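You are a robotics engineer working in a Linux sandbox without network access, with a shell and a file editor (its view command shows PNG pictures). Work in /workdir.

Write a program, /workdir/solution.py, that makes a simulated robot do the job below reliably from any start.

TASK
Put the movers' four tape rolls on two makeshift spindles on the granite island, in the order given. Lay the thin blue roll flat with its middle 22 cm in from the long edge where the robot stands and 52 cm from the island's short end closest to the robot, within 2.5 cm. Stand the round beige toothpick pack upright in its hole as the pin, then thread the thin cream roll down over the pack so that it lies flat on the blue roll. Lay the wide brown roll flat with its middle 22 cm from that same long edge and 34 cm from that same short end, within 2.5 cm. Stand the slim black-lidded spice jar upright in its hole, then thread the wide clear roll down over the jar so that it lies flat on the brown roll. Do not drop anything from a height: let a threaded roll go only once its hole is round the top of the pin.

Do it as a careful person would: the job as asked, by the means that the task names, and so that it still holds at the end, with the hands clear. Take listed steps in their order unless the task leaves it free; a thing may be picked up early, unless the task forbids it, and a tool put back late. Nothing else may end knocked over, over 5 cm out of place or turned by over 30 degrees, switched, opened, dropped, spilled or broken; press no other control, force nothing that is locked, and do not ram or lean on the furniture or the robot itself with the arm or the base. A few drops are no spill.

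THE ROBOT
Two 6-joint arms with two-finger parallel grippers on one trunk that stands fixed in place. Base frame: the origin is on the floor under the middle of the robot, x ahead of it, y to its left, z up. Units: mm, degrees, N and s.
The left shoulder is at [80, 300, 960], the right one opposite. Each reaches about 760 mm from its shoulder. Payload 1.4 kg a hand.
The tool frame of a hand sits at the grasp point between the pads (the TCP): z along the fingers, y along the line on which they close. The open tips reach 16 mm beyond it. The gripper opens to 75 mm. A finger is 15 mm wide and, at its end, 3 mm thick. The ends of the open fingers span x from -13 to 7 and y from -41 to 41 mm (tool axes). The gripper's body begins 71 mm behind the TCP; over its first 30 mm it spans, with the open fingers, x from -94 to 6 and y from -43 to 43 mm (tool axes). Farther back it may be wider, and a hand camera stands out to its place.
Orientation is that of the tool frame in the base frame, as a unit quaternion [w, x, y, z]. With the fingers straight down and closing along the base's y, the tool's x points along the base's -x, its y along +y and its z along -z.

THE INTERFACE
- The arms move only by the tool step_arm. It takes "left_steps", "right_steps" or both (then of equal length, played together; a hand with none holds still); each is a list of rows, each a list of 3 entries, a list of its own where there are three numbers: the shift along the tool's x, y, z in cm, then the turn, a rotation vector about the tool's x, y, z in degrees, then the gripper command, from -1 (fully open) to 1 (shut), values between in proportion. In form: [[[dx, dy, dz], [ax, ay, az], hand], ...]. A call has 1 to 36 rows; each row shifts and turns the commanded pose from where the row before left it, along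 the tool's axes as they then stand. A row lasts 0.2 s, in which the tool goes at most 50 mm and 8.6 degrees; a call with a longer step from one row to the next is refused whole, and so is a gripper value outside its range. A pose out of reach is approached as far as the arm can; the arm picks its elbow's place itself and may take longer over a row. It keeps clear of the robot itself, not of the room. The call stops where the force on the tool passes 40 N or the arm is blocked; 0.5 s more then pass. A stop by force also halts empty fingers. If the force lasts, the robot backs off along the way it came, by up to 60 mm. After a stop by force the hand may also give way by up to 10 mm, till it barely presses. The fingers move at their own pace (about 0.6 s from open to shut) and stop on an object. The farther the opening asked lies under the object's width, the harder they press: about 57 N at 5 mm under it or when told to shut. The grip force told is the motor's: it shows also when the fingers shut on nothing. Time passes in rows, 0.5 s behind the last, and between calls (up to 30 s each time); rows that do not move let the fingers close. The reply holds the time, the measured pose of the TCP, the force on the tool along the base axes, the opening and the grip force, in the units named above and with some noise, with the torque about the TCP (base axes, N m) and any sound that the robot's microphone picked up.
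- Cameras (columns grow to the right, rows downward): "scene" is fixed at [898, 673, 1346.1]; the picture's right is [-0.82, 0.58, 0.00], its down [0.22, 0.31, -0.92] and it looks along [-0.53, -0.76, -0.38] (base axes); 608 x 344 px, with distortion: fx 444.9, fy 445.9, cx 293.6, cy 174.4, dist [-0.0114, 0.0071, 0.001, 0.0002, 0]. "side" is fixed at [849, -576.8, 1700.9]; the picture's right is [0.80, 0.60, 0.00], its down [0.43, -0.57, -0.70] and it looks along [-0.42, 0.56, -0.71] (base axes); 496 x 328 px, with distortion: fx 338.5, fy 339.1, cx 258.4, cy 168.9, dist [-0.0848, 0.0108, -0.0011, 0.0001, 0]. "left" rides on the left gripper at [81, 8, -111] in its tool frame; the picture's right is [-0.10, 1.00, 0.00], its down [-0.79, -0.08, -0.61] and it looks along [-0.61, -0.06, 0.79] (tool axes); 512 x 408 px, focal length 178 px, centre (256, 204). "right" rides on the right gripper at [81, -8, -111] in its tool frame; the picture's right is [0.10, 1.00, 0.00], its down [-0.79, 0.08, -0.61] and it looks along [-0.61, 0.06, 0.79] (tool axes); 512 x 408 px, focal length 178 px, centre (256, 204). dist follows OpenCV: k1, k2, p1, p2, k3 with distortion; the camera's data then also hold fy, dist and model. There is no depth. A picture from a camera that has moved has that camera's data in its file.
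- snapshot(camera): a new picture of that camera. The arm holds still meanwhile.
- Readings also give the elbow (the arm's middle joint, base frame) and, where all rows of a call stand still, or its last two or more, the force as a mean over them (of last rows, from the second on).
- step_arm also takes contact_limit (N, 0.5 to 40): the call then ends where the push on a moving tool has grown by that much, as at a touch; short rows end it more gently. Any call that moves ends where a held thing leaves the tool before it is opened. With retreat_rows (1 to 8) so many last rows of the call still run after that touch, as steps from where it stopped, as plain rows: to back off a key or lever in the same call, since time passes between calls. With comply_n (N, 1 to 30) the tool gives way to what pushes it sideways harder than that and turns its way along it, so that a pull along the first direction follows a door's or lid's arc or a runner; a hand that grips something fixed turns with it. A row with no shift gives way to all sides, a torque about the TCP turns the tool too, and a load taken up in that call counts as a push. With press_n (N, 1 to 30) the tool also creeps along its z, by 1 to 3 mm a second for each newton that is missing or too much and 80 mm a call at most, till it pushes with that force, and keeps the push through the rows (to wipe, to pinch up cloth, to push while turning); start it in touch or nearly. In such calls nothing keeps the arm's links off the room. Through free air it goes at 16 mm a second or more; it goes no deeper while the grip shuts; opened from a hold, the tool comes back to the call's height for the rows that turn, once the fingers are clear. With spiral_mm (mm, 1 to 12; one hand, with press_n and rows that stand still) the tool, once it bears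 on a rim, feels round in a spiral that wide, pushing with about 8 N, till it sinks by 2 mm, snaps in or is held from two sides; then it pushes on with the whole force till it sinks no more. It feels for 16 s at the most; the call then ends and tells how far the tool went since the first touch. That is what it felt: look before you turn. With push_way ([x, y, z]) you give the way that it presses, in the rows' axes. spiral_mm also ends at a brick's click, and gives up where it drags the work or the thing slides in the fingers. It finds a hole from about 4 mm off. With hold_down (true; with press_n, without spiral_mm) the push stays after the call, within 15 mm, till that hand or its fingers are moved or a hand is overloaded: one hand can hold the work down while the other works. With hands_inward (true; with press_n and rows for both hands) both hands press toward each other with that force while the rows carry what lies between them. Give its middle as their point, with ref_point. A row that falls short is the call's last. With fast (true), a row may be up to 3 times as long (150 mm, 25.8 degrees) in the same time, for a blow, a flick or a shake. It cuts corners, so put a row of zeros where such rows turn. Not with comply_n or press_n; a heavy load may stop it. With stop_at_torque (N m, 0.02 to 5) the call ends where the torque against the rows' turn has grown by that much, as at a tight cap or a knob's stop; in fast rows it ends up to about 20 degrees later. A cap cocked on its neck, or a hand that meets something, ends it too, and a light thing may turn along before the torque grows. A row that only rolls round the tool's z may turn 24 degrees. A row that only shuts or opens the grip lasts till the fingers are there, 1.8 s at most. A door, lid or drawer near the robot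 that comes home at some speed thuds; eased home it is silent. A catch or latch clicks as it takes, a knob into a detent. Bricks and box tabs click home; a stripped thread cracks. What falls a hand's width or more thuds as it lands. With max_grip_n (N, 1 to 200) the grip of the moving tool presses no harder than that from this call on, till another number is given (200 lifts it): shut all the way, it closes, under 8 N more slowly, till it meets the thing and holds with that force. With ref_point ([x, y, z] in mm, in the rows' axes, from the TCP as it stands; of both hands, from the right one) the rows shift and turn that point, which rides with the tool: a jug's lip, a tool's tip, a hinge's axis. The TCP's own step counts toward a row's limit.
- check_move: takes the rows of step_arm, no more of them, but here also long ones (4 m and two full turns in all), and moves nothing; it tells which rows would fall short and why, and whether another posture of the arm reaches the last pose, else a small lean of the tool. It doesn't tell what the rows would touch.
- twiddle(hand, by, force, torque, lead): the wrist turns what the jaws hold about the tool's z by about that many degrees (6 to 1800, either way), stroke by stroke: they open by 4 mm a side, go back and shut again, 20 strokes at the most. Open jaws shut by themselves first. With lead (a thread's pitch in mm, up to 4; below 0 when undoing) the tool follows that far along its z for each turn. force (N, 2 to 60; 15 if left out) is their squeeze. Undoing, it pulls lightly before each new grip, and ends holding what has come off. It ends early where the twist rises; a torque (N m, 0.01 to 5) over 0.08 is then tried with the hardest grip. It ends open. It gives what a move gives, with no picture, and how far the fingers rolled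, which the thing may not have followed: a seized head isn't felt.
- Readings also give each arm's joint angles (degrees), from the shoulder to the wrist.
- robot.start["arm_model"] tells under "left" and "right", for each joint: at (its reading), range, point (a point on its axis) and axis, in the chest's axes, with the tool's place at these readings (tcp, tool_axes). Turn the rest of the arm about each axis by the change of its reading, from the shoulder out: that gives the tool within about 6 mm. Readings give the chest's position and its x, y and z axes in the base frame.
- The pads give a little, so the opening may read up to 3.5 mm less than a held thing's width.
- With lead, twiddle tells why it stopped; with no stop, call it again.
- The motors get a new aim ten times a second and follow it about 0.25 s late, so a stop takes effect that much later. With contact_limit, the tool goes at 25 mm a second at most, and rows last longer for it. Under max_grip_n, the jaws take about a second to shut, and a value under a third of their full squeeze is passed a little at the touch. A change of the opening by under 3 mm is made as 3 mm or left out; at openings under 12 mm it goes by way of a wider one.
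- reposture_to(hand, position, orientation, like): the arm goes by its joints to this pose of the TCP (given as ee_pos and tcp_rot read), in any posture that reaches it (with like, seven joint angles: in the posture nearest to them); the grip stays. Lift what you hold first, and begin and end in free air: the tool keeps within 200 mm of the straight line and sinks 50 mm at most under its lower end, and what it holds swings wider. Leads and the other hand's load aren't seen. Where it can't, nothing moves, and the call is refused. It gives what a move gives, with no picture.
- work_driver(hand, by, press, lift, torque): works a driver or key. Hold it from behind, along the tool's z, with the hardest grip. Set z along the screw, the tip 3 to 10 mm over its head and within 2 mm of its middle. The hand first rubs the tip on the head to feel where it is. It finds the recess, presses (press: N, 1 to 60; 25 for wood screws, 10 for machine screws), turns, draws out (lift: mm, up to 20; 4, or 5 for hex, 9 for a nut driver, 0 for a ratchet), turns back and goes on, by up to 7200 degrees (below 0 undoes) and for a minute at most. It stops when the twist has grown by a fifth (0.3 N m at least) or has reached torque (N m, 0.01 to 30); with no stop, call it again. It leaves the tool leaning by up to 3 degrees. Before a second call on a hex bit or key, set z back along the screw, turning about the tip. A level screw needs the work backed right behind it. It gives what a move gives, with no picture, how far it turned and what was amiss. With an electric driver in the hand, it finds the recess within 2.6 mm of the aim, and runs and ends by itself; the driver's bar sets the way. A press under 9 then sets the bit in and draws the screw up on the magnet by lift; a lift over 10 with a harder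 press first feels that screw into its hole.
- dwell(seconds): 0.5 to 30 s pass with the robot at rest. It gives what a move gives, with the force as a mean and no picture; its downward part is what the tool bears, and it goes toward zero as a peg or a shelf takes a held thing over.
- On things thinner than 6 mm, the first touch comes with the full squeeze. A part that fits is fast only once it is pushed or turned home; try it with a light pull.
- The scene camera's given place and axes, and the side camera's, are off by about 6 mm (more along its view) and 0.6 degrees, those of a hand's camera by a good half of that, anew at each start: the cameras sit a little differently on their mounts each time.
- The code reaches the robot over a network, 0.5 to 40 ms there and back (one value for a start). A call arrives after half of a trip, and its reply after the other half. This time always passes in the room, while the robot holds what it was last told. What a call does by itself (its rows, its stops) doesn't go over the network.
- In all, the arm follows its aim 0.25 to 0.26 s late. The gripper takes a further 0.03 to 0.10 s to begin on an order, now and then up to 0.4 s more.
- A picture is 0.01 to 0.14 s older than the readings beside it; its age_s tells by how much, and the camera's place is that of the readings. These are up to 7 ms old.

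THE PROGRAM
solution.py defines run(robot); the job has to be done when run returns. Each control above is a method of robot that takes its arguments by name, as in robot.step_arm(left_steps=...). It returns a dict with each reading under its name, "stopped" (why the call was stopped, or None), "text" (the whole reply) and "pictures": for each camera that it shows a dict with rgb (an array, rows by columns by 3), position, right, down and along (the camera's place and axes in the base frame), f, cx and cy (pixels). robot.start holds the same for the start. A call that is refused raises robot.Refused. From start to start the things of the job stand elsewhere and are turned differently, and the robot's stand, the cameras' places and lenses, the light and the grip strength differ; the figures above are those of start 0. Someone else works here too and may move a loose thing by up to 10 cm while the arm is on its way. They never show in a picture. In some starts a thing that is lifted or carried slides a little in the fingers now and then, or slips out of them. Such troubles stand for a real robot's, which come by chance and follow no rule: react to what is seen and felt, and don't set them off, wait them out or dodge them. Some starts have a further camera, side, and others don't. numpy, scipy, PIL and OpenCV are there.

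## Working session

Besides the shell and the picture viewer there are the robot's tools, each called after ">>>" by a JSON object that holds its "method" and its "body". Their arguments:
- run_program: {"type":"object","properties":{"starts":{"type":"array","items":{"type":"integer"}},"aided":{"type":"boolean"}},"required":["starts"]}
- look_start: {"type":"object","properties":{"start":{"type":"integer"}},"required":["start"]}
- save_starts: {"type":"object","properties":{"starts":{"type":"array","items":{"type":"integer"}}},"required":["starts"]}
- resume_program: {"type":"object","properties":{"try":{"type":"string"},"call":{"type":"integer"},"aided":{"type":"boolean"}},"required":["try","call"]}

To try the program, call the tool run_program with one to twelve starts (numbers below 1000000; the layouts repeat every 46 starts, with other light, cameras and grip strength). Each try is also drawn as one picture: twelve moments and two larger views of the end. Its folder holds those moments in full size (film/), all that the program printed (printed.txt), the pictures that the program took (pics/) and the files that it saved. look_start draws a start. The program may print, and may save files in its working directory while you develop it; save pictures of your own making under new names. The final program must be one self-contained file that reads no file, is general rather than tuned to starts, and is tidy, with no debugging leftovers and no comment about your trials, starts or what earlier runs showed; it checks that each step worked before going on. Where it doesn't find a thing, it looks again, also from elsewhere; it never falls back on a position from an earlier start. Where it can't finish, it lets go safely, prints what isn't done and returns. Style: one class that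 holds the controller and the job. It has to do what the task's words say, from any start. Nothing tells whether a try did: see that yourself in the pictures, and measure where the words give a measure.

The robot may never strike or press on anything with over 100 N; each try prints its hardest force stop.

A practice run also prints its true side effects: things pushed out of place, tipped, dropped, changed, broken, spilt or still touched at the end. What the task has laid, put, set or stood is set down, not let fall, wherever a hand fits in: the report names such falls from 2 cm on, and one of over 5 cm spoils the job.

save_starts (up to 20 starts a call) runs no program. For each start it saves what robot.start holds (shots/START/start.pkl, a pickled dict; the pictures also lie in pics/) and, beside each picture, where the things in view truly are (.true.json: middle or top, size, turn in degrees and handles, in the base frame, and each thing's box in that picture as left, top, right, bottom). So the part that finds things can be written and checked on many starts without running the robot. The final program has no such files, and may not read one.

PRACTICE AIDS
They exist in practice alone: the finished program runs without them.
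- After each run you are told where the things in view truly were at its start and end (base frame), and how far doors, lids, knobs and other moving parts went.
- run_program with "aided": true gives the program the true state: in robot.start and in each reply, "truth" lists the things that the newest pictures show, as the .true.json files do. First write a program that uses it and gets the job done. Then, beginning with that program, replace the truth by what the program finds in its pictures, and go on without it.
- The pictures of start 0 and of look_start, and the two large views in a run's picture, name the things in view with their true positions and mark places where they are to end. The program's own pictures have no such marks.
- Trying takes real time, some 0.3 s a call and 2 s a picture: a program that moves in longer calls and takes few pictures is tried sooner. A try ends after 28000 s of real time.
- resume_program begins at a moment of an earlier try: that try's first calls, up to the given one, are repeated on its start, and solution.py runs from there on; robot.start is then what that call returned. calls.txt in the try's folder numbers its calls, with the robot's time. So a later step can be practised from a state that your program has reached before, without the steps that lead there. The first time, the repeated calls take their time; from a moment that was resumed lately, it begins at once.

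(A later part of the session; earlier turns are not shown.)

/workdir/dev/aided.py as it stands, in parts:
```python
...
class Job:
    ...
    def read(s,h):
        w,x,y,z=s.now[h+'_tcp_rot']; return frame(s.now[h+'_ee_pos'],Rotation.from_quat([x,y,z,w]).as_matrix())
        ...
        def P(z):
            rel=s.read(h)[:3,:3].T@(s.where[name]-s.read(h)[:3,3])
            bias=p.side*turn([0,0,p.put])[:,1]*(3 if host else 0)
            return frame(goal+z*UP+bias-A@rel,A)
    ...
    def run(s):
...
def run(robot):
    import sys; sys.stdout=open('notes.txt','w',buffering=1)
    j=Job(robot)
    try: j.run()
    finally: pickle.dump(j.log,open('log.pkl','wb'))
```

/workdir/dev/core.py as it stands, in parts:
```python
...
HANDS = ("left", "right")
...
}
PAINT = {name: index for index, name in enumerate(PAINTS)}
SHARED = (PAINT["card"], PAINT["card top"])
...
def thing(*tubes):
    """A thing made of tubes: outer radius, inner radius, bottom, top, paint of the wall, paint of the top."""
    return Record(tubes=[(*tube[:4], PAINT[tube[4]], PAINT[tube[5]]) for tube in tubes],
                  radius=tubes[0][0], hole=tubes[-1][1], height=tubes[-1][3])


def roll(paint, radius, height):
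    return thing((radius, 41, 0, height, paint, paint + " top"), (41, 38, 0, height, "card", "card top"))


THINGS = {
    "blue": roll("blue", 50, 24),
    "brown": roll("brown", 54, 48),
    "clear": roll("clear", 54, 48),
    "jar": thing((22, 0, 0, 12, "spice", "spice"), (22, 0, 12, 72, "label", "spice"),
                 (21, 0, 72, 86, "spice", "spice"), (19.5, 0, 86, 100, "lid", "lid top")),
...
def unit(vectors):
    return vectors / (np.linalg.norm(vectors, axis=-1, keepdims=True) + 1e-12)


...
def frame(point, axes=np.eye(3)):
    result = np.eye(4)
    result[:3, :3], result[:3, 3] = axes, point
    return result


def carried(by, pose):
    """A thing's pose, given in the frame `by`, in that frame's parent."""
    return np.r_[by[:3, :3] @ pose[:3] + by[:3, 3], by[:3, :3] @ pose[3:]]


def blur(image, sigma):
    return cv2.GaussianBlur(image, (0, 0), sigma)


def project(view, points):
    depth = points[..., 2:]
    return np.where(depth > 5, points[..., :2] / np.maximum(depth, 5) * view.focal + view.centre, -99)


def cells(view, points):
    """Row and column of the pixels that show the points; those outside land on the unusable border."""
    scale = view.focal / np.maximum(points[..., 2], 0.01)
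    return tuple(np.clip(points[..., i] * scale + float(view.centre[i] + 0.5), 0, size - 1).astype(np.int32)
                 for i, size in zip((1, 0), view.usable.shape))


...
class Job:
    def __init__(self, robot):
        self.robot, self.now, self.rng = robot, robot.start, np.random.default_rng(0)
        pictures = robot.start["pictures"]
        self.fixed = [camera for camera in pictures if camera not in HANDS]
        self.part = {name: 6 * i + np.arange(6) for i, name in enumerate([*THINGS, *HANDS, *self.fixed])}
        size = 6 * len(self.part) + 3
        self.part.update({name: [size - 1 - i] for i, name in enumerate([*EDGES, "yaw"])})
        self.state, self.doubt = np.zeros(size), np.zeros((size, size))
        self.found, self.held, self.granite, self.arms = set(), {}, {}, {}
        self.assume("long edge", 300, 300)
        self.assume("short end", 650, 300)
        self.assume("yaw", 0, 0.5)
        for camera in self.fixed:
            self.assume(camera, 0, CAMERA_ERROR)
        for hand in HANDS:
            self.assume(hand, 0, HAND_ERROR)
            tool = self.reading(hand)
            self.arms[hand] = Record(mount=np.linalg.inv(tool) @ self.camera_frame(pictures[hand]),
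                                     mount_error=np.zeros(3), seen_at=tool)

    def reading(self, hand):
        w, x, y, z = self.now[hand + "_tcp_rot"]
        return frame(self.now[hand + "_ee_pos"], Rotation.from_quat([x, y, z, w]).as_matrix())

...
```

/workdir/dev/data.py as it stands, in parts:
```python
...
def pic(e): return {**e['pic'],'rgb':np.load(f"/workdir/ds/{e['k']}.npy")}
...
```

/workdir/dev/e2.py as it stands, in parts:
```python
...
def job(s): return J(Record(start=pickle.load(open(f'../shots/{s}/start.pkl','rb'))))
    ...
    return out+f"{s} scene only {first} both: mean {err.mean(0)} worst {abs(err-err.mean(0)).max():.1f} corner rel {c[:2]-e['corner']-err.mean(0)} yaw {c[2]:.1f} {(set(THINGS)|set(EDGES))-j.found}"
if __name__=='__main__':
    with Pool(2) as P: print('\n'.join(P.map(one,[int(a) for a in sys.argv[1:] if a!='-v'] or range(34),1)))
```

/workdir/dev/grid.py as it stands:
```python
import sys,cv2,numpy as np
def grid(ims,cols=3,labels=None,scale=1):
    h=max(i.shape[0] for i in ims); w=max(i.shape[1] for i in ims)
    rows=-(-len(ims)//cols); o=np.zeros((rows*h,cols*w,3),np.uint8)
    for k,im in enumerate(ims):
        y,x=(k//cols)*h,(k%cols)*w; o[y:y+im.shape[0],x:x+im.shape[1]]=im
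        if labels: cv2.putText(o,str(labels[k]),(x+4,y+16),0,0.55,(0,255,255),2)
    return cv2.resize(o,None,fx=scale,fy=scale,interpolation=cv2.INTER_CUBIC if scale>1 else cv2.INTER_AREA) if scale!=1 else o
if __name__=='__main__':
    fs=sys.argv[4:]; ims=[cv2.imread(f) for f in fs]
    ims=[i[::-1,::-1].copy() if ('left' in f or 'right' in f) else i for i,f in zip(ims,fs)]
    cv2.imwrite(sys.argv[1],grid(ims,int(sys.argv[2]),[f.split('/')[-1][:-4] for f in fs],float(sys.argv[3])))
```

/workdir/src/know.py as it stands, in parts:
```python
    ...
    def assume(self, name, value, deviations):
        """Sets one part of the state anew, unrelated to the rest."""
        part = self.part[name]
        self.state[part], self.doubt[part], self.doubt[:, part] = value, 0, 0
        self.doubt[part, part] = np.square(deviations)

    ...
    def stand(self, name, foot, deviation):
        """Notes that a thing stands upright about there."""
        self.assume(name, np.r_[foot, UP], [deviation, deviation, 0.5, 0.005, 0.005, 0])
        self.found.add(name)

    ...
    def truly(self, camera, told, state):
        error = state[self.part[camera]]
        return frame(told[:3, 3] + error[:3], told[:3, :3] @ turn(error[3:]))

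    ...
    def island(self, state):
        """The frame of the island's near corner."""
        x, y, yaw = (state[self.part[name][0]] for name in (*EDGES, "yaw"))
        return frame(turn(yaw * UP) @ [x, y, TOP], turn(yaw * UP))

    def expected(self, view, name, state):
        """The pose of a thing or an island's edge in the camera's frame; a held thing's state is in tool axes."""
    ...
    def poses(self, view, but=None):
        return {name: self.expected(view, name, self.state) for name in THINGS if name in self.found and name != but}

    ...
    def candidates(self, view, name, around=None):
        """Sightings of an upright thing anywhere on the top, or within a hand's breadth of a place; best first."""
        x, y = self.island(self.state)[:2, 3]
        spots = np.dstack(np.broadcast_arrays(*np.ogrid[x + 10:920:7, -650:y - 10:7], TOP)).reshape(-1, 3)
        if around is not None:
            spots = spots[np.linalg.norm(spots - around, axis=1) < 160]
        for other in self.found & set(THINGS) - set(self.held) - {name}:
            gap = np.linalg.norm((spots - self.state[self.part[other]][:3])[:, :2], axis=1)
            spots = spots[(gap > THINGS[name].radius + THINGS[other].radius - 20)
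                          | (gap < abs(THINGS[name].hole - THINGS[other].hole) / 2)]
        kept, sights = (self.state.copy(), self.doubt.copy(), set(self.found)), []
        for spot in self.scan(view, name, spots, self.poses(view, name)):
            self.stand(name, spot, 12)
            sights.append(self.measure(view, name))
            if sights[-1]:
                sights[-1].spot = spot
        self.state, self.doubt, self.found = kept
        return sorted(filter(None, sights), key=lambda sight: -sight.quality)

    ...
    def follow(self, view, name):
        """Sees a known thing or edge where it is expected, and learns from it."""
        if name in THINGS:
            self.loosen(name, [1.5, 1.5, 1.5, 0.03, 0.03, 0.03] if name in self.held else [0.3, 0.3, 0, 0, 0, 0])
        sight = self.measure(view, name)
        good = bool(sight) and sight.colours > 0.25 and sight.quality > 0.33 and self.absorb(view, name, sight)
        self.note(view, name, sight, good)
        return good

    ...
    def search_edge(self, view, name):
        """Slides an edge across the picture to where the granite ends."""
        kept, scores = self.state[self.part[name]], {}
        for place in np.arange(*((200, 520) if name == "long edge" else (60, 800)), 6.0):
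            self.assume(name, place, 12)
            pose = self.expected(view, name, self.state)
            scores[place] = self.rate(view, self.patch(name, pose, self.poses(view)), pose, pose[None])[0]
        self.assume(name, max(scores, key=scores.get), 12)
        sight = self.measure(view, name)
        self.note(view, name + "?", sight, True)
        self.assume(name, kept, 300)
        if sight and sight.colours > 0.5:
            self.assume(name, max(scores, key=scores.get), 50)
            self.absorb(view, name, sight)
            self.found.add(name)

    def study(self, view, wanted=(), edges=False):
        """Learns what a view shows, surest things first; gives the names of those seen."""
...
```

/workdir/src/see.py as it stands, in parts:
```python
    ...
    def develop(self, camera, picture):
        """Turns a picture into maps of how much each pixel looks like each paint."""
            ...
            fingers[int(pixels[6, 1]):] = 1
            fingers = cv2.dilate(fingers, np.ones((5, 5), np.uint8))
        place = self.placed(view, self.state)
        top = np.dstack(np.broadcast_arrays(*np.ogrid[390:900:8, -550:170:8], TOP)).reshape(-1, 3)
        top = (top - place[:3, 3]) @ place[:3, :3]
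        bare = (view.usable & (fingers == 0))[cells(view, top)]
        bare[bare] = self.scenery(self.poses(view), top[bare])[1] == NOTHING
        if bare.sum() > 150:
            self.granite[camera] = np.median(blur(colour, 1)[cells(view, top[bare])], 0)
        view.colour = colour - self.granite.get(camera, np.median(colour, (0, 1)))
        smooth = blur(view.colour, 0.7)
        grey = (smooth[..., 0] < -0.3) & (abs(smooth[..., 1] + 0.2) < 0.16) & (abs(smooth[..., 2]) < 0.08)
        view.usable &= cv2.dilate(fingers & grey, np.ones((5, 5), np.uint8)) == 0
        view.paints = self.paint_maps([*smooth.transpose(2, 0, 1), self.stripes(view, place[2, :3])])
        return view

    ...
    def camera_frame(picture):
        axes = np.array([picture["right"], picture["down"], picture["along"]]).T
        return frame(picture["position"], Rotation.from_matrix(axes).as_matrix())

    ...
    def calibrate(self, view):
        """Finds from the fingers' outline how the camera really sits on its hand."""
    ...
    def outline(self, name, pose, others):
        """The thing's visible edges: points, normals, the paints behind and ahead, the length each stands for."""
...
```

View /workdir/view/a.png

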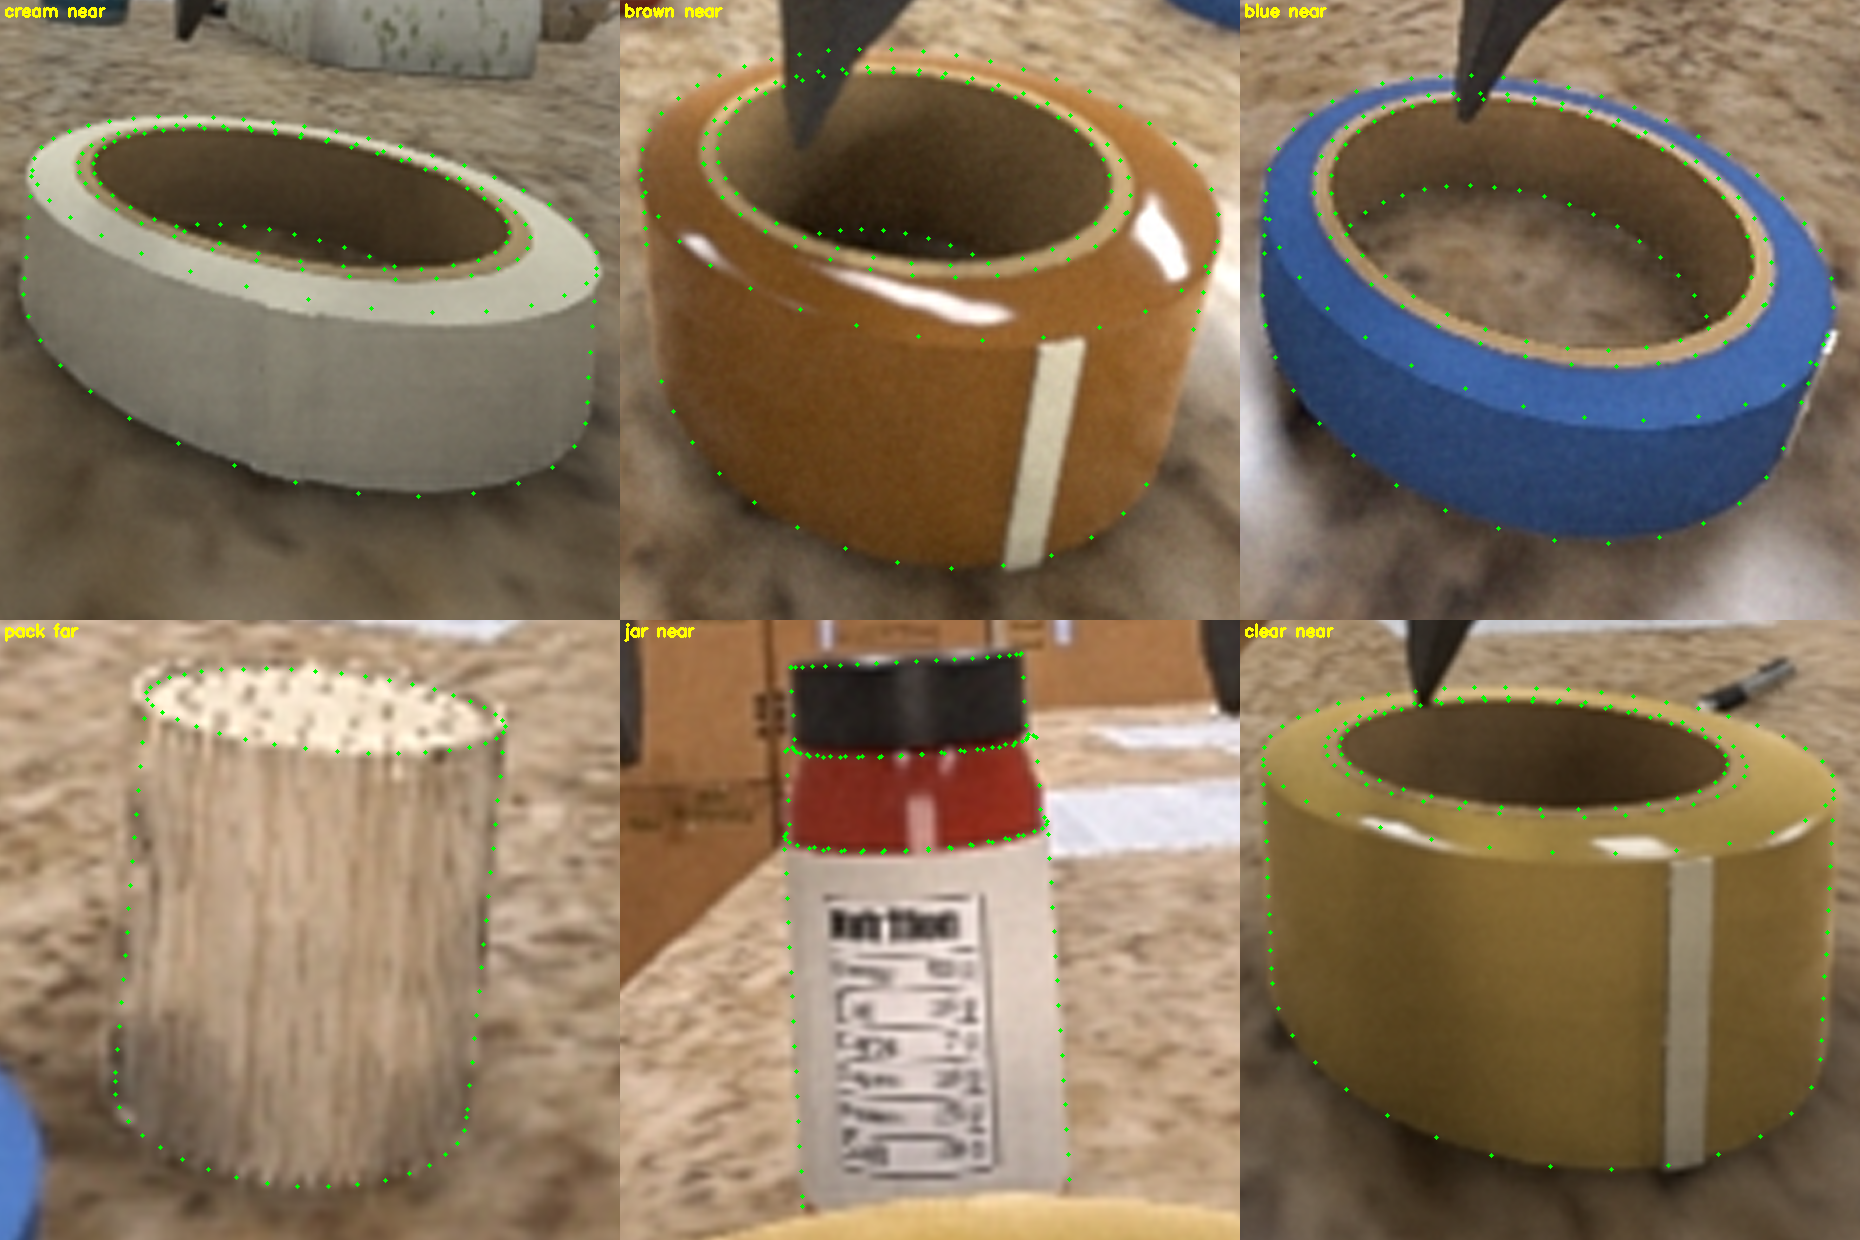

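```bash
cd /workdir/src; python - <<'EOF'
s=open('head.py').read()
s=s.replace('''    return thing((radius, 41, 0, height, paint, paint + " top"), (41, 38, 0, height, "card", "card top"))''',
'''    top = paint + " top"
    return thing((radius, 44, 1.4, height - 1.4, paint, top), (44, 41, 0, height, top, top),
                 (41, 38, 0, height, "card", "card top"))''')
s=s.replace('''PAINT = {name''','''UNGLARED = np.float32([-0.05, 0.026, 0])
PAINT = {name''')
open('head.py','w').write(s)
s=open('see.py').read()
s=s.replace('''            self.granite[camera] = np.median(blur(colour, 1)[cells(view, top[bare])], 0)
''','''            stone = blur(colour, 0.8)[cells(view, top[bare])]
            warmest = np.argsort(stone[:, 1])[int(0.6 * len(stone)):int(0.95 * len(stone))]
            self.granite[camera] = np.median(stone[warmest], 0) - UNGLARED
''')
open('see.py','w').write(s)
s=open('know.py').read()
s=s.replace("if sight and sight.colours > 0.5:","if sight and sight.colours > 0.45 and sight.edges > 0.35:")
s=s.replace("sight.colours > 0.25 and sight.quality > 0.33 and","min(sight.colours, sight.edges) > 0.25 and sight.quality > 0.35 and")
s=s.replace('''        x, y = self.island(self.state)[:2, 3]
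''','''        x, y = self.island(self.state)[:2, 3]
        y = y if "short end" in self.found else 700
''')
s+='''
    def grabbed(self, name, hand):
        """Notes that a thing now rides with the hand."""
        tool = self.truly(hand, self.reading(hand), self.state)
        self.assume(name, carried(np.linalg.inv(tool), self.state[self.part[name]]), [4, 4, 4, 0.06, 0.06, 0.06])
        self.held[name] = hand

    def pose(self, name):
        """A thing's pose in the base frame."""
        pose, hand = self.state[self.part[name]], self.held.get(name)
        return carried(self.truly(hand, self.reading(hand), self.state), pose) if hand else pose.copy()
'''
open('know.py','w').write(s)
s=open('init.py').read()
s=s.replace('"short end", 650','"short end", 250')
open('init.py','w').write(s)
EOF
cat head.py init.py see.py know.py > ../dev/core.py; cd ../dev
cat > e5.py <<'EOF'
from e2 import *
REST={'cream':938,'clear':962}
def one(run):
    E=[e for e in D if e['run']==run]; s=E[0]['start']; j=job(s); out=[]; rec=[]; cal=set()
    for e in E:
        j.now=e['state']; j.txt=''; h=e['cam']; tag=e['tag']; n=tag.split()[0]
        if tag.endswith('shut'): j.grabbed(n,h)
        if tag.endswith('open'):
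            p=j.pose(n); del j.held[n]; j.stand(n,np.r_[p[:2],REST.get(n,914)],5)
        v=j.develop(h,pic(e))
        if h in HANDS and h not in cal and tag=='survey': j.calibrate(v); cal.add(h); v=j.develop(h,pic(e))
        seen=j.study(v,[k for k in THINGS if k not in j.found]+([n] if n in THINGS and h in HANDS else []),tag in('survey','end'))
        err={k:j.pose(k)[:3]-e['where'][k] for k in THINGS if k in j.found}; c=j.island(j.state)[:2,3]-e['corner']
        m=np.median([err[k] for k in err if k not in j.held],0)
        line=f"{h[:2]} {tag:14s} abs{m[:2]} corner{c-m[:2]}"
        if n in THINGS:
            host={'pack':'blue','cream':'pack','jar':'brown','clear':'jar'}.get(n); ref=err[host] if host and n in j.held else m
            tilt=np.degrees(np.arccos(min(1,unit(j.pose(n)[3:])[2]))); line+=f" {n}{err[n]-ref} tilt {tilt:.0f}/{e['tilt'][n]}"
            rec.append((tag,h,n in seen,err[n]-ref,tilt-e['tilt'][n],run))
        else: rec.append((tag,h,True,np.r_[c-m[:2],0],0,run))
        out.append(line+' |'+j.txt.replace(':-','-'))
    open(f'../ds/{run}.txt','w').write('\n'.join(out)+'\n')
    return rec
if __name__=='__main__':
    runs=sys.argv[1:] or sorted({e['run'] for e in D if e['run'][0]=='0'})
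    with Pool(2) as P: R=sum(P.map(one,runs,1),[])
    pickle.dump(R,open('../ds/e5.pkl','wb')); R=[r for r in R if r[5][-2:] not in('12','t3','21')]
    for tag in dict.fromkeys(r[0] for r in R):
        S=[r for r in R if r[0]==tag and r[1] in HANDS]
        if S: E=np.array([r[3] for r in S]); print(f"{tag:14s} seen {sum(r[2] for r in S)}/{len(S)} mean{E.mean(0)} max{abs(E).max(0)} tilt {max(abs(r[4]) for r in S):.0f}")
EOF
export OMP_NUM_THREADS=1 OPENBLAS_NUM_THREADS=1; time python e5.py
```

```text
survey         seen 14/14 mean[ 1.5 -4.   0. ] max[ 3.5 12.6  0. ] tilt 0
blue far       seen 7/7 mean[-0.3 -0.9 -0. ] max[0.8 1.5 0.1] tilt 0
blue near      seen 7/7 mean[-0.2 -1.  -0. ] max[0.8 2.1 0.2] tilt 0
blue at        seen 7/7 mean[-0.3 -1.  -0.1] max[0.9 2.2 0.2] tilt 0
blue shut      seen 7/7 mean[-0.3 -1.3 -0.2] max[1.5 3.1 0.6] tilt 1
blue lifted    seen 7/7 mean[-0.3 -1.2 -0.2] max[2.  3.4 1. ] tilt 1
blue over      seen 7/7 mean[ 0.7 -0.1 -0.2] max[4.6 2.8 1.2] tilt 1
blue aligned   seen 7/7 mean[ 1.  -0.3 -0.8] max[5.6 2.8 2.6] tilt 1
blue down      seen 7/7 mean[ 0.8 -0.4 -0.5] max[3.3 2.7 1.1] tilt 1
blue open      seen 7/7 mean[-0.2 -0.5 -0. ] max[3.4 3.1 0.1] tilt 0
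blue done      seen 7/7 mean[ 0.2 -0.6 -0. ] max[2.6 2.1 0.1] tilt 0
pack far       seen 7/7 mean[-0.5 -1.4  0.5] max[1.9 3.2 0.7] tilt 0
pack near      seen 7/7 mean[-0.6 -1.3  0.6] max[2.  2.6 0.8] tilt 0
pack at        seen 7/7 mean[-0.8 -1.6  0.7] max[2.1 3.9 0.8] tilt 0
pack shut      seen 7/7 mean[-3.9 -2.1  3.1] max[4.9 8.  4.9] tilt 3
pack lifted    seen 7/7 mean[-4.8 -2.   3.5] max[6.4 3.8 5.7] tilt 1
pack over      seen 7/7 mean[-5.2 -2.8  4.3] max[6.4 4.3 7. ] tilt 2
pack aligned   seen 7/7 mean[-5.6 -3.   4.3] max[7.1 4.6 6.8] tilt 1
pack down      seen 7/7 mean[-4.4 -2.6  3. ] max[6.9 4.4 5.8] tilt 5
pack open      seen 7/7 mean[-3.5 -2.8  0.3] max[6.2 4.3 0.4] tilt 0
pack done      seen 7/7 mean[-3.3 -2.9  0.4] max[5.2 4.1 0.5] tilt 0
cream far      seen 7/7 mean[ 0.3 -1.1 -0.1] max[1.1 1.8 0.3] tilt 0
cream near     seen 7/7 mean[ 0.4 -1.1 -0.1] max[1.1 2.  0.3] tilt 0
cream at       seen 7/7 mean[ 0.4 -1.1 -0.1] max[1.2 2.1 0.3] tilt 0
cream shut     seen 7/7 mean[ 2.7  1.6 -0.7] max[5.1 3.7 1.3] tilt 1
cream lifted   seen 7/7 mean[ 2.2  1.6 -0.6] max[4.1 3.1 1.5] tilt 1
cream over     seen 7/7 mean[ 1.8  1.7 -1. ] max[3.9 3.5 3.9] tilt 1
cream aligned  seen 7/7 mean[ 2.   1.3 -0.6] max[4.4 2.7 2.1] tilt 1
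cream down     seen 7/7 mean[ 1.1  1.4 -0.1] max[4.5 3.3 1.6] tilt 1
cream open     seen 7/7 mean[-0.2 -1.3  0.1] max[1.  2.7 0.1] tilt 0
cream done     seen 7/7 mean[-0.3 -1.4  0.1] max[1.1 3.1 0.2] tilt 0
brown far      seen 7/7 mean[-0.7  0.8 -0.2] max[1.7 2.2 0.3] tilt 0
brown near     seen 7/7 mean[-0.8  0.8 -0.2] max[1.6 2.5 0.3] tilt 0
brown at       seen 7/7 mean[-0.7  0.9 -0.2] max[1.5 2.6 0.3] tilt 0
brown shut     seen 7/7 mean[-0.5  1.4 -0.6] max[1.8 3.1 1.3] tilt 1
brown lifted   seen 7/7 mean[-0.8  1.5 -0.3] max[2.  2.8 0.8] tilt 1
brown over     seen 7/7 mean[-0.1  0.7 -0.3] max[2.1 2.  1.4] tilt 1
brown aligned  seen 7/7 mean[-0.1  1.1 -0.2] max[1.3 1.8 1. ] tilt 1
brown down     seen 7/7 mean[ 0.6  1.  -0.5] max[1.8 3.7 1.2] tilt 1
brown open     seen 7/7 mean[ 0.2  0.7 -0.1] max[1.1 2.6 0.2] tilt 0
brown done     seen 6/7 mean[-4.3  2.5 -0.1] max[32.1 12.9  0.2] tilt 0
jar far        seen 7/7 mean[1.3 0.8 0. ] max[2.2 2.4 0.3] tilt 0
jar near       seen 7/7 mean[1.7 0.9 0. ] max[2.4 2.3 0.3] tilt 0
jar at         seen 6/7 mean[1.8 0.9 0. ] max[2.5 2.4 0.3] tilt 0
jar shut       seen 4/7 mean[ 2.2 -0.1  0.7] max[4.9 1.6 2.3] tilt 6
jar lifted     seen 4/7 mean[-1.5 -0.6  1.7] max[4.6 3.7 3.4] tilt 3
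jar over       seen 6/7 mean[-0.1  0.1  0.5] max[3.8 1.9 1.8] tilt 4
jar aligned    seen 6/7 mean[ 0.9 -0.1  0.7] max[3.7 2.2 2.3] tilt 4
jar down       seen 2/7 mean[ 1.  -0.6  1.1] max[3.2 4.  2.3] tilt 4
jar open       seen 2/7 mean[ 0.8 -0.9 -0. ] max[5.  4.6 0.1] tilt 0
jar done       seen 7/7 mean[-1.3  0.7 -0.1] max[2.7 2.3 0.2] tilt 0
clear far      seen 7/7 mean[0.6 1.1 0. ] max[1.4 3.7 0.2] tilt 1
clear near     seen 7/7 mean[0.7 1.1 0. ] max[1.6 3.6 0.2] tilt 1
clear at       seen 7/7 mean[0.8 1.2 0. ] max[1.6 3.6 0.2] tilt 1
clear shut     seen 7/7 mean[ 1.9  0.8 -0. ] max[3.5 5.2 0.5] tilt 1
clear lifted   seen 7/7 mean[0.3 0.7 0.5] max[1.6 5.9 2.4] tilt 1
clear over     seen 7/7 mean[ 0.3 -0.7 -0.2] max[1.6 2.  1.5] tilt 1
clear aligned  seen 7/7 mean[ 1.  -0.7 -0. ] max[2.4 2.3 0.8] tilt 1
clear down     seen 7/7 mean[ 1.4 -0.8  1. ] max[2.8 2.3 1.8] tilt 2
clear open     seen 7/7 mean[ 1.9 -1.1  0.1] max[4.4 2.7 0.2] tilt 0
clear done     seen 7/7 mean[ 0.4 -0.3  0.1] max[1.6 1.3 0.1] tilt 0
end            seen 14/14 mean[ 1.2 -2.2  0. ] max[2.9 4.2 0. ] tilt 0
real	1m37.941s
user	3m11.537s
sys	0m1.275s
```

```bash
cd /workdir/dev; grep -h "brown done\|jar over\|jar down" ../ds/007_start{27,8,6,16,33}.txt ../ds/006*.txt | cut -c1-230; cat > e6.py <<'EOF'
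from e2 import *
from grid import grid
REST={'cream':938,'clear':962}
def show(j,v,p,n,size=460):
    uv=project(v,j.outline(n,j.expected(v,n,j.state),j.poses(v,n))[0]); u=np.clip(uv,0,v.usable.shape[::-1]); c=((u.max(0)+u.min(0))/2).astype(int); r=int((u.max(0)-u.min(0)).max()/2+12); s=size/(2*r)
    sg=-1 if v.camera in HANDS else 1
    M=np.array([[sg*s,0,size/2-sg*s*c[0]],[0,sg*s,size/2-sg*s*c[1]]]); rgb=p['rgb'][:,:,::-1].copy(); rgb[~v.usable,2]=120; im=cv2.warpAffine(rgb,M,(size,size),flags=cv2.INTER_CUBIC)
    for q in uv@M[:,:2].T+M[:,2]: cv2.circle(im,tuple(np.round(q).astype(int)),1,(0,255,0),-1)
    return im
def one(run):
    E=[e for e in D if e['run']==run]; s=E[0]['start']; j=job(s); out=[]; cal=set()
    for e in E:
        j.now=e['state']; j.txt=''; h=e['cam']; tag=e['tag']; n=tag.split()[0]
        if tag.endswith('shut'): j.grabbed(n,h)
        if tag.endswith('open'):
            p=j.pose(n); del j.held[n]; j.stand(n,np.r_[p[:2],REST.get(n,914)],5)
        v=j.develop(h,pic(e))
        if h in HANDS and h not in cal and tag=='survey': j.calibrate(v); cal.add(h); v=j.develop(h,pic(e))
        seen=j.study(v,[k for k in THINGS if k not in j.found]+([n] if n in THINGS and h in HANDS else []),tag in('survey','end'))
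        if h in HANDS and tag in sys.argv[2].split(','): out.append((show(j,v,pic(e),n),run[4:]+' '+tag+' '+str(n in seen)))
    return out
if __name__=='__main__':
    with Pool(2) as P: R=sum(P.map(one,sys.argv[1].split(','),1),[])
    cv2.imwrite('../view/a.png',grid([r[0] for r in R],4,[r[1] for r in R]))
EOF
export OMP_NUM_THREADS=1; python e6.py 007_start27,007_start8,007_start16,006_start4 "pack aligned,jar over,jar down,brown done"
```

```text
le brown done     abs[ 1.8 -3.9] corner[-0.1  1.2] brown[-32.1  12.9  -0.1] tilt 0/0 | brown:0.13/0.11/-1! clear:0.43/0.19/-1! cream:0.22/0.12/-1! blue-0.02/0.05/-1! pack:0.01/0.08/-1! jar:0.13/0.20/-1! brown?:0.70/0.54/-1
le jar over       abs[ 1.2 -5.1] corner[-0.   2.5] jar[ 0.9 -1.8  0.9] tilt 1/5 | brown:0.64/0.56/2 cream:0.78/0.64/1 blue:0.70/0.59/1 jar:0.32/0.55/0 pack:0.53/0.58/1 clear-
le jar down       abs[ 1.1 -4.4] corner[0.2 1.5] jar[ 2.6 -1.   0.6] tilt 1/1 | brown:0.57/0.44/1 cream:0.57/0.63/2 blue:0.73/0.55/0 jar:0.14/0.69/-1! pack:0.30/0.51/4 clear-
le brown done     abs[1.8 4.7] corner[ 0.4 -2.3] brown[ 0.7  0.3 -0.1] tilt 0/0 | brown:0.75/0.71/1 clear:0.87/0.64/1 cream:0.75/0.65/0 blue:0.61/0.83/0 jar:0.70/0.54/0 pack:0.57/0.58/2
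le jar over       abs[1.9 4.2] corner[ 0.5 -1.9] jar[ 0.9 -0.5  1.8] tilt 4/4 | cream:0.78/0.68/1 brown:0.50/0.70/1 jar:0.61/0.54/1 blue:0.64/0.75/1 pack:0.64/0.59/2 clear-
le jar down       abs[1.9 4.3] corner[ 0.4 -1.9] jar[ 2.5 -1.   1.7] tilt 5/1 | brown:0.69/0.63/0 cream:0.69/0.66/1 blue:0.64/0.58/1 jar:0.39/0.63/1 pack:0.32/0.53/0 clear-
le brown done     abs[ 4.6 -1.7] corner[-0.7 -3.7] brown[ 0.3  0.1 -0.2] tilt 0/0 | brown:0.80/0.57/1 clear:0.91/0.60/2 cream:0.82/0.57/0 blue:0.63/0.71/1 pack:0.41/0.67/1 jar:0.43/0.63/0
le jar over       abs[ 4.  -1.2] corner[-0.4 -4.1] jar[-1.7  0.9 -0.6] tilt 7/4 | cream:0.70/0.63/1 brown:0.44/0.52/1 jar:0.32/0.43/1 blue:0.64/0.46/1 pack:0.29/0.57/0 clear-
le jar down       abs[ 4.1 -1.1] corner[-0.5 -4.1] jar[-1.9  0.7  0.8] tilt 3/2 | brown:0.73/0.51/0 cream:0.46/0.64/2 blue:0.69/0.56/1 jar- pack:0.27/0.59/0 clear-
ri brown done     abs[-2.7  0.3] corner[ 1.3 -4.9] brown[ 0.7  1.8 -0.1] tilt 0/0 | brown:0.78/0.69/2 clear:0.72/0.60/0 cream- blue- jar- pack-
le jar over       abs[-2.1 -1.9] corner[ 1.2 -2.5] jar[-0.1  1.2  0.3] tilt 7/4 | cream:0.52/0.64/2 jar:0.33/0.40/0 brown:0.47/0.53/5 blue:0.54/0.47/1 pack:0.25/0.49/-1! clear-
le jar down       abs[-1.6 -1.3] corner[ 0.9 -3.1] jar[-0.5  2.4 -0.3] tilt 3/2 | brown:0.77/0.53/1 cream:0.26/0.41/-1! blue:0.52/0.44/0 jar-0.00/0.57/-1! pack- clear-
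le brown done     abs[ 4.4 -2. ] corner[ 0.7 -2.3] brown[ 0.3  1.  -0.1] tilt 0/0 | brown:0.72/0.65/2 cream:0.79/0.66/0 blue:0.63/0.55/0 clear- pack:0.43/0.65/1 jar-
le jar over       abs[ 3.7 -1.7] corner[ 1.8 -2.4] jar[ 0.9  0.1 -1.2] tilt 4/4 | cream:0.49/0.64/0 brown:0.42/0.42/2 jar:0.34/0.20/-1! blue:0.55/0.78/1 pack:0.37/0.43/1 clear-
le jar down       abs[ 4.  -1.6] corner[ 1.3 -2.4] jar[ 2.  -4.   2.3] tilt 5/2 | brown:0.21/0.26/-1! cream-0.04/0.31/-1! blue:0.65/0.59/3 jar- pack- clear-
le brown done     abs[ 2.9 -1.6] corner[ 1.1 -2.3] brown[-0.2  0.8 -0.1] tilt 0/0 | brown:0.75/0.69/0 clear:0.84/0.65/1 cream:0.70/0.66/0 blue:0.60/0.83/1 pack:0.54/0.61/1 jar-
le jar over       abs[ 3.4 -2.7] corner[ 0.8 -1.2] jar[-3.8  1.9  1.8] tilt 3/3 | brown:0.55/0.69/4 cream:0.70/0.64/8 clear:0.73/0.66/26 jar:0.56/0.56/6 blue:0.60/0.79/3 pack:0.61/0.58/1
le jar down       abs[ 3.3 -2.9] corner[ 1.2 -1.3] jar[-0.6  0.3  1.3] tilt 4/1 | brown:0.70/0.56/2 cream:0.62/0.68/1 clear:0.78/0.68/6 blue:0.65/0.72/1 jar:0.47/0.66/2 pack:0.32/0.51/3
le brown done     abs[1.7 1.4] corner[ 2.  -3.3] brown[ 0.4  0.3 -0.1] tilt 0/0 | brown:0.79/0.68/1 clear:0.90/0.60/1 cream:0.78/0.59/0 blue:0.60/0.86/1 pack:0.46/0.54/1 jar:0.45/0.68/0
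le jar over       abs[1.7 1.2] corner[ 2.2 -3. ] jar[ 1.9 -1.4  0.7] tilt 1/2 | brown:0.54/0.59/2 cream:0.62/0.61/1 jar:0.44/0.47/1 clear:0.61/0.63/0 blue:0.60/0.79/1 pack:0.46/0.56/2
le jar down       abs[1.5 1.3] corner[ 2.4 -3.1] jar[ 3.2 -1.4  1.1] tilt 3/0 | brown:0.55/0.41/2 cream-0.06/0.41/-1! clear:0.60/0.59/2 blue:0.58/0.63/0 jar:0.11/0.46/-1! pack:0.15/0.54/-1!
```

View /workdir/view/a.png

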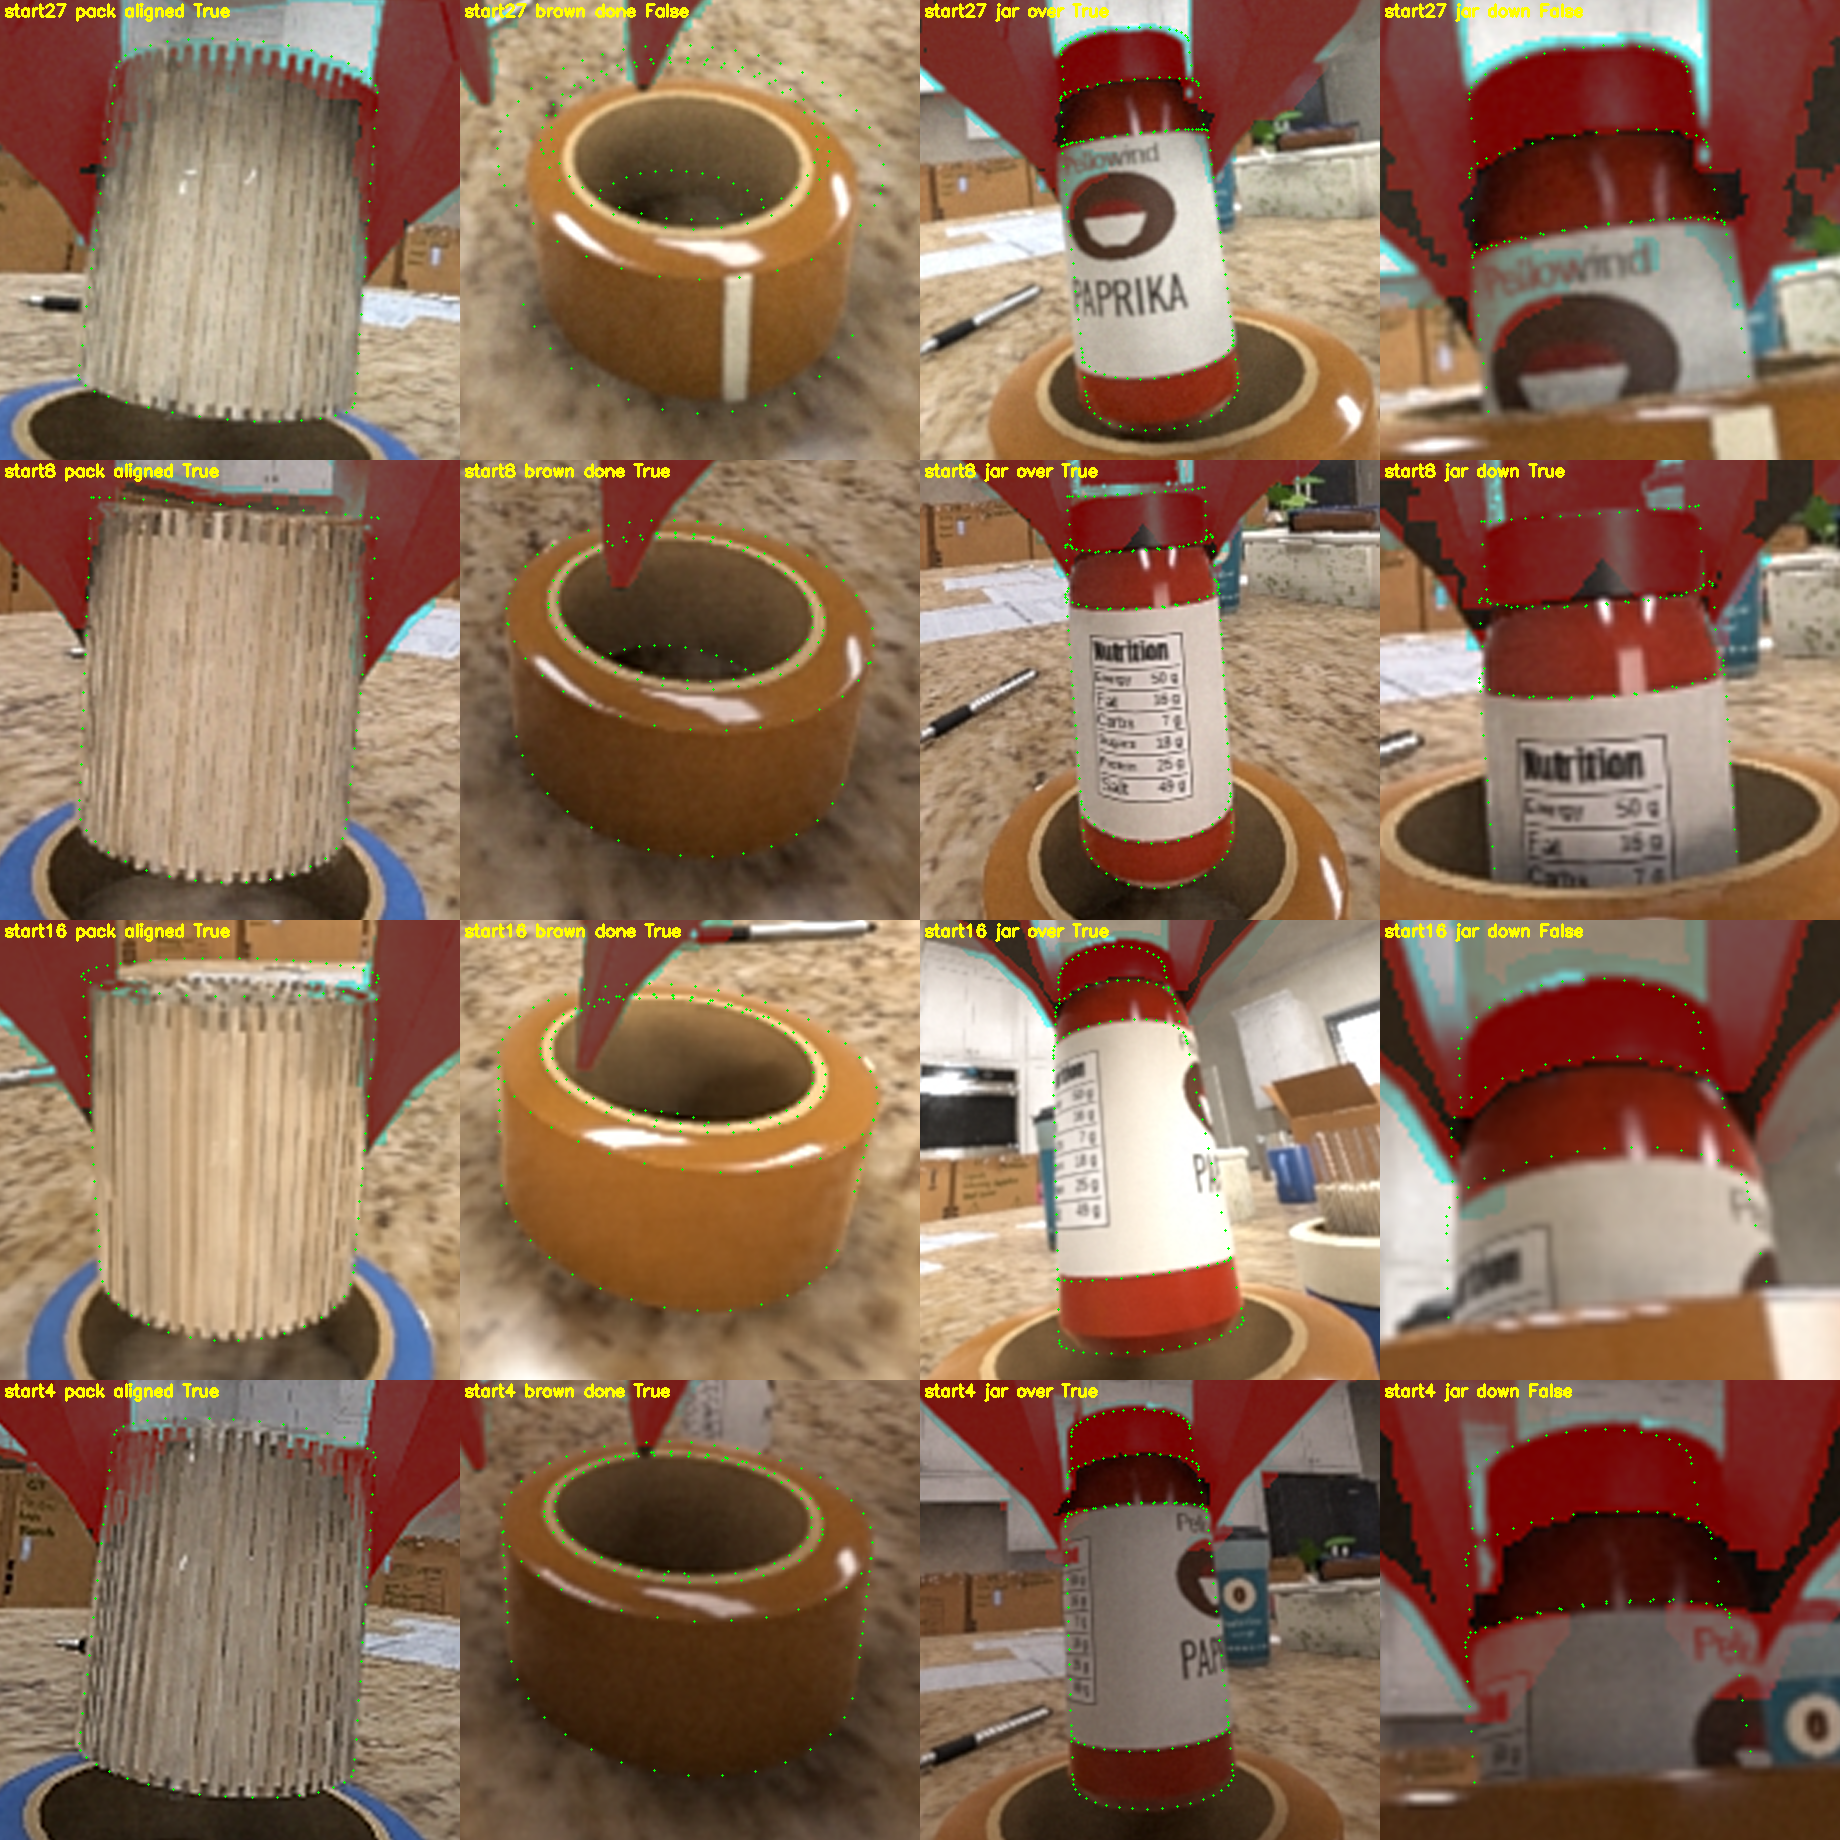

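```bash
cd /workdir/dev; grep -h "brown" ../ds/007_start27.txt | grep "^le brown\|^le jar far" | cut -c1-250; python - <<'EOF'
from e2 import *
for e in D:
    if e['run']=='007_start27' and e['cam']=='left' and e['tag'].split()[0] in('brown',):
        j=job(27); j.now=e['state']; T=j.camera_frame(pic(e))@np.linalg.inv(j.arms['left'].mount); Dl=np.linalg.inv(j.reading('left'))@T
        A=e['state']['aim']['left']
        print(e['tag'],Dl[:3,3],Rotation.from_matrix(Dl[:3,:3]).as_rotvec(degrees=True),e['pic'].get('age_s'),e['state']['left_joint angles'],(T[:3,3]-A[:3,3]),Rotation.from_matrix(A[:3,:3].T@T[:3,:3]).as_rotvec(degrees=True),e['state']['clock'])
print(np.array(j.robot.start['arm_model']['left']['range']).T)
EOF
```

```text
le brown far      abs[ 2.1 -2.8] corner[-0.7  1. ] brown[-1.6  2.2 -0.2] tilt 0/0 | brown:0.68/0.62/18 clear:0.79/0.63/1 cream:0.68/0.58/4 blue:0.64/0.75/2 jar:0.42/0.60/1 pack:0.33/0.59/2
le brown near     abs[ 2.  -2.9] corner[-0.6  0.9] brown[-1.6  2.5 -0.2] tilt 0/0 | brown:0.63/0.59/0 clear:0.76/0.57/1 cream:0.70/0.52/1 blue:0.69/0.68/1 jar:0.30/0.61/0 pack:0.11/0.40/-1!
le brown at       abs[ 2. -3.] corner[-0.5  1. ] brown[-1.4  2.6 -0.2] tilt 0/0 | brown:0.55/0.52/0 cream:0.63/0.49/1 clear:0.61/0.58/1 blue:0.72/0.62/1 jar:0.17/0.54/-1! pack:0.04/0.24/-1!
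le brown shut     abs[ 2.3 -4.2] corner[-0.9  2.2] brown[-0.7  3.1 -0.7] tilt 1/1 | brown:0.57/0.52/1 clear:0.73/0.63/3 cream:0.60/0.51/1 blue:0.71/0.61/0 pack:0.05/0.33/-1! jar:0.22/0.54/-1!
le brown lifted   abs[ 2.4 -4.2] corner[-0.9  2.2] brown[-1.8  2.8 -0.7] tilt 2/2 | brown:0.58/0.51/0 clear:0.78/0.59/1 cream:0.69/0.60/1 blue:0.65/0.60/1 pack:0.12/0.46/-1! jar:0.28/0.65/0
le brown over     abs[ 2.3 -4.8] corner[-0.6  2.4] brown[-1.5  2.  -1.2] tilt 3/3 | brown:0.61/0.51/0 cream:0.61/0.63/16 clear:0.74/0.71/4 blue:0.64/0.51/1 jar:0.48/0.52/2 pack:0.41/0.64/2
le brown aligned  abs[ 2.8 -5.1] corner[-0.9  2.5] brown[-0.1  0.6 -1. ] tilt 2/2 | brown:0.61/0.48/0 cream:0.52/0.64/2 clear:0.73/0.70/4 blue:0.59/0.43/1 jar:0.60/0.56/2 pack:0.44/0.67/3
le brown down     abs[ 2.4 -5.1] corner[-0.7  2.5] brown[-0.5  1.3  0.1] tilt 1/0 | brown:0.56/0.50/1 cream:0.39/0.61/2 blue:0.58/0.56/1 clear:0.59/0.65/2 jar:0.56/0.56/1 pack:0.24/0.50/-1!
le brown open     abs[ 1.8 -4.3] corner[-0.1  1.7] brown[-0.6  0.8 -0.1] tilt 0/0 | brown:0.52/0.46/1 cream:0.40/0.61/0 blue:0.58/0.55/0 clear:0.60/0.68/1 jar:0.40/0.53/2 pack:0.31/0.42/4
le brown done     abs[ 1.8 -3.9] corner[-0.1  1.2] brown[-32.1  12.9  -0.1] tilt 0/0 | brown:0.13/0.11/-1! clear:0.43/0.19/-1! cream:0.22/0.12/-1! blue-0.02/0.05/-1! pack:0.01/0.08/-1! jar:0.13/0.20/-1! brown?:0.70/0.54/-1
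le jar far        abs[ 1.9 -4.8] corner[-0.6  2.4] jar[1.6 2.4 0.3] tilt 0/0 | jar:0.64/0.52/4 clear:0.56/0.65/4 brown:0.65/0.62/1 blue- pack- cream-
brown far [-0.1  0.1  0.1] [ 0.1 -0.1 -0. ] 0.036 [-1.2, -1.0, 0.0, 96.6, 49.3, 84.6, -7.6] [-0.4  2.6  4.2] [ 0.4 -0.5  0.3] 87.5
brown near [-0.   0.2 -0.1] [ 0.  -0.1 -0.1] 0.053 [0.6, 10.1, 0.0, 94.9, 40.8, 85.6, -6.1] [ 0.5  1.  -2.1] [0.5 0.5 0.2] 91.5
brown at [-0.   0.3 -0.3] [ 0.2 -0.1 -0. ] 0.033 [0.5, 10.1, 0.0, 102.7, 32.1, 85.6, -6.2] [ 0.5 -0.1  3. ] [ 0.4 -0.4  0.2] 93.3
brown shut [0.  0.2 0. ] [ 0.1  0.  -0. ] 0.027 [0.6, 10.1, 0.0, 102.7, 32.1, 86.0, -6.2] [0.5 0.7 2.9] [ 0.1 -0.3  0.3] 95.0
brown lifted [-0.1 -0.   0. ] [ 0.2 -0.1 -0. ] 0.022 [0.6, 10.1, 0.0, 96.7, 40.0, 86.2, -6.2] [-4.1  1.  -9.1] [0.  1.6 0.2] 96.2
brown over [ 0.1  0.2 -0. ] [ 0.2 -0.1 -0. ] 0.041 [12.8, 47.1, 0.0, 42.6, 57.1, 93.5, 4.8] [-4.1  3.1 -9.4] [0.1 1.7 0.5] 99.0
brown aligned [-0.1  0.3 -0. ] [ 0.1  0.  -0.1] 0.021 [13.7, 52.1, 0.0, 31.7, 62.8, 94.3, 5.6] [-3.7  3.1 -6.6] [-0.2  1.3  0.4] 101.1
brown down [ 0.3 -0.  -0.1] [ 0.1 -0.1 -0. ] 0.034 [13.8, 49.4, 0.0, 42.0, 54.5, 94.5, 5.7] [ 2.7  2.1 -8.7] [-0.2  0.6  0.3] 105.6
brown open [-0.   0.3 -0. ] [ 0.1  0.  -0.1] 0.038 [13.8, 49.3, 0.0, 42.3, 54.5, 94.4, 5.7] [ 2.1  2.8 -9.7] [-0.2  0.8  0.4] 107.2
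brown done [0.2 0.1 0.3] [ 0.1 -0.  -0.1] 0.051 [14.6, 36.9, 0.0, 50.1, 60.5, 94.6, 6.2] [ -0.7   2.5 -13.4] [-0.   2.2  0.5] 109.7
[[-148.  -88.    0.    2.  -88.    2. -118.]
 [ 173.  118.    0.  175.   88.  178.  118.]]
```

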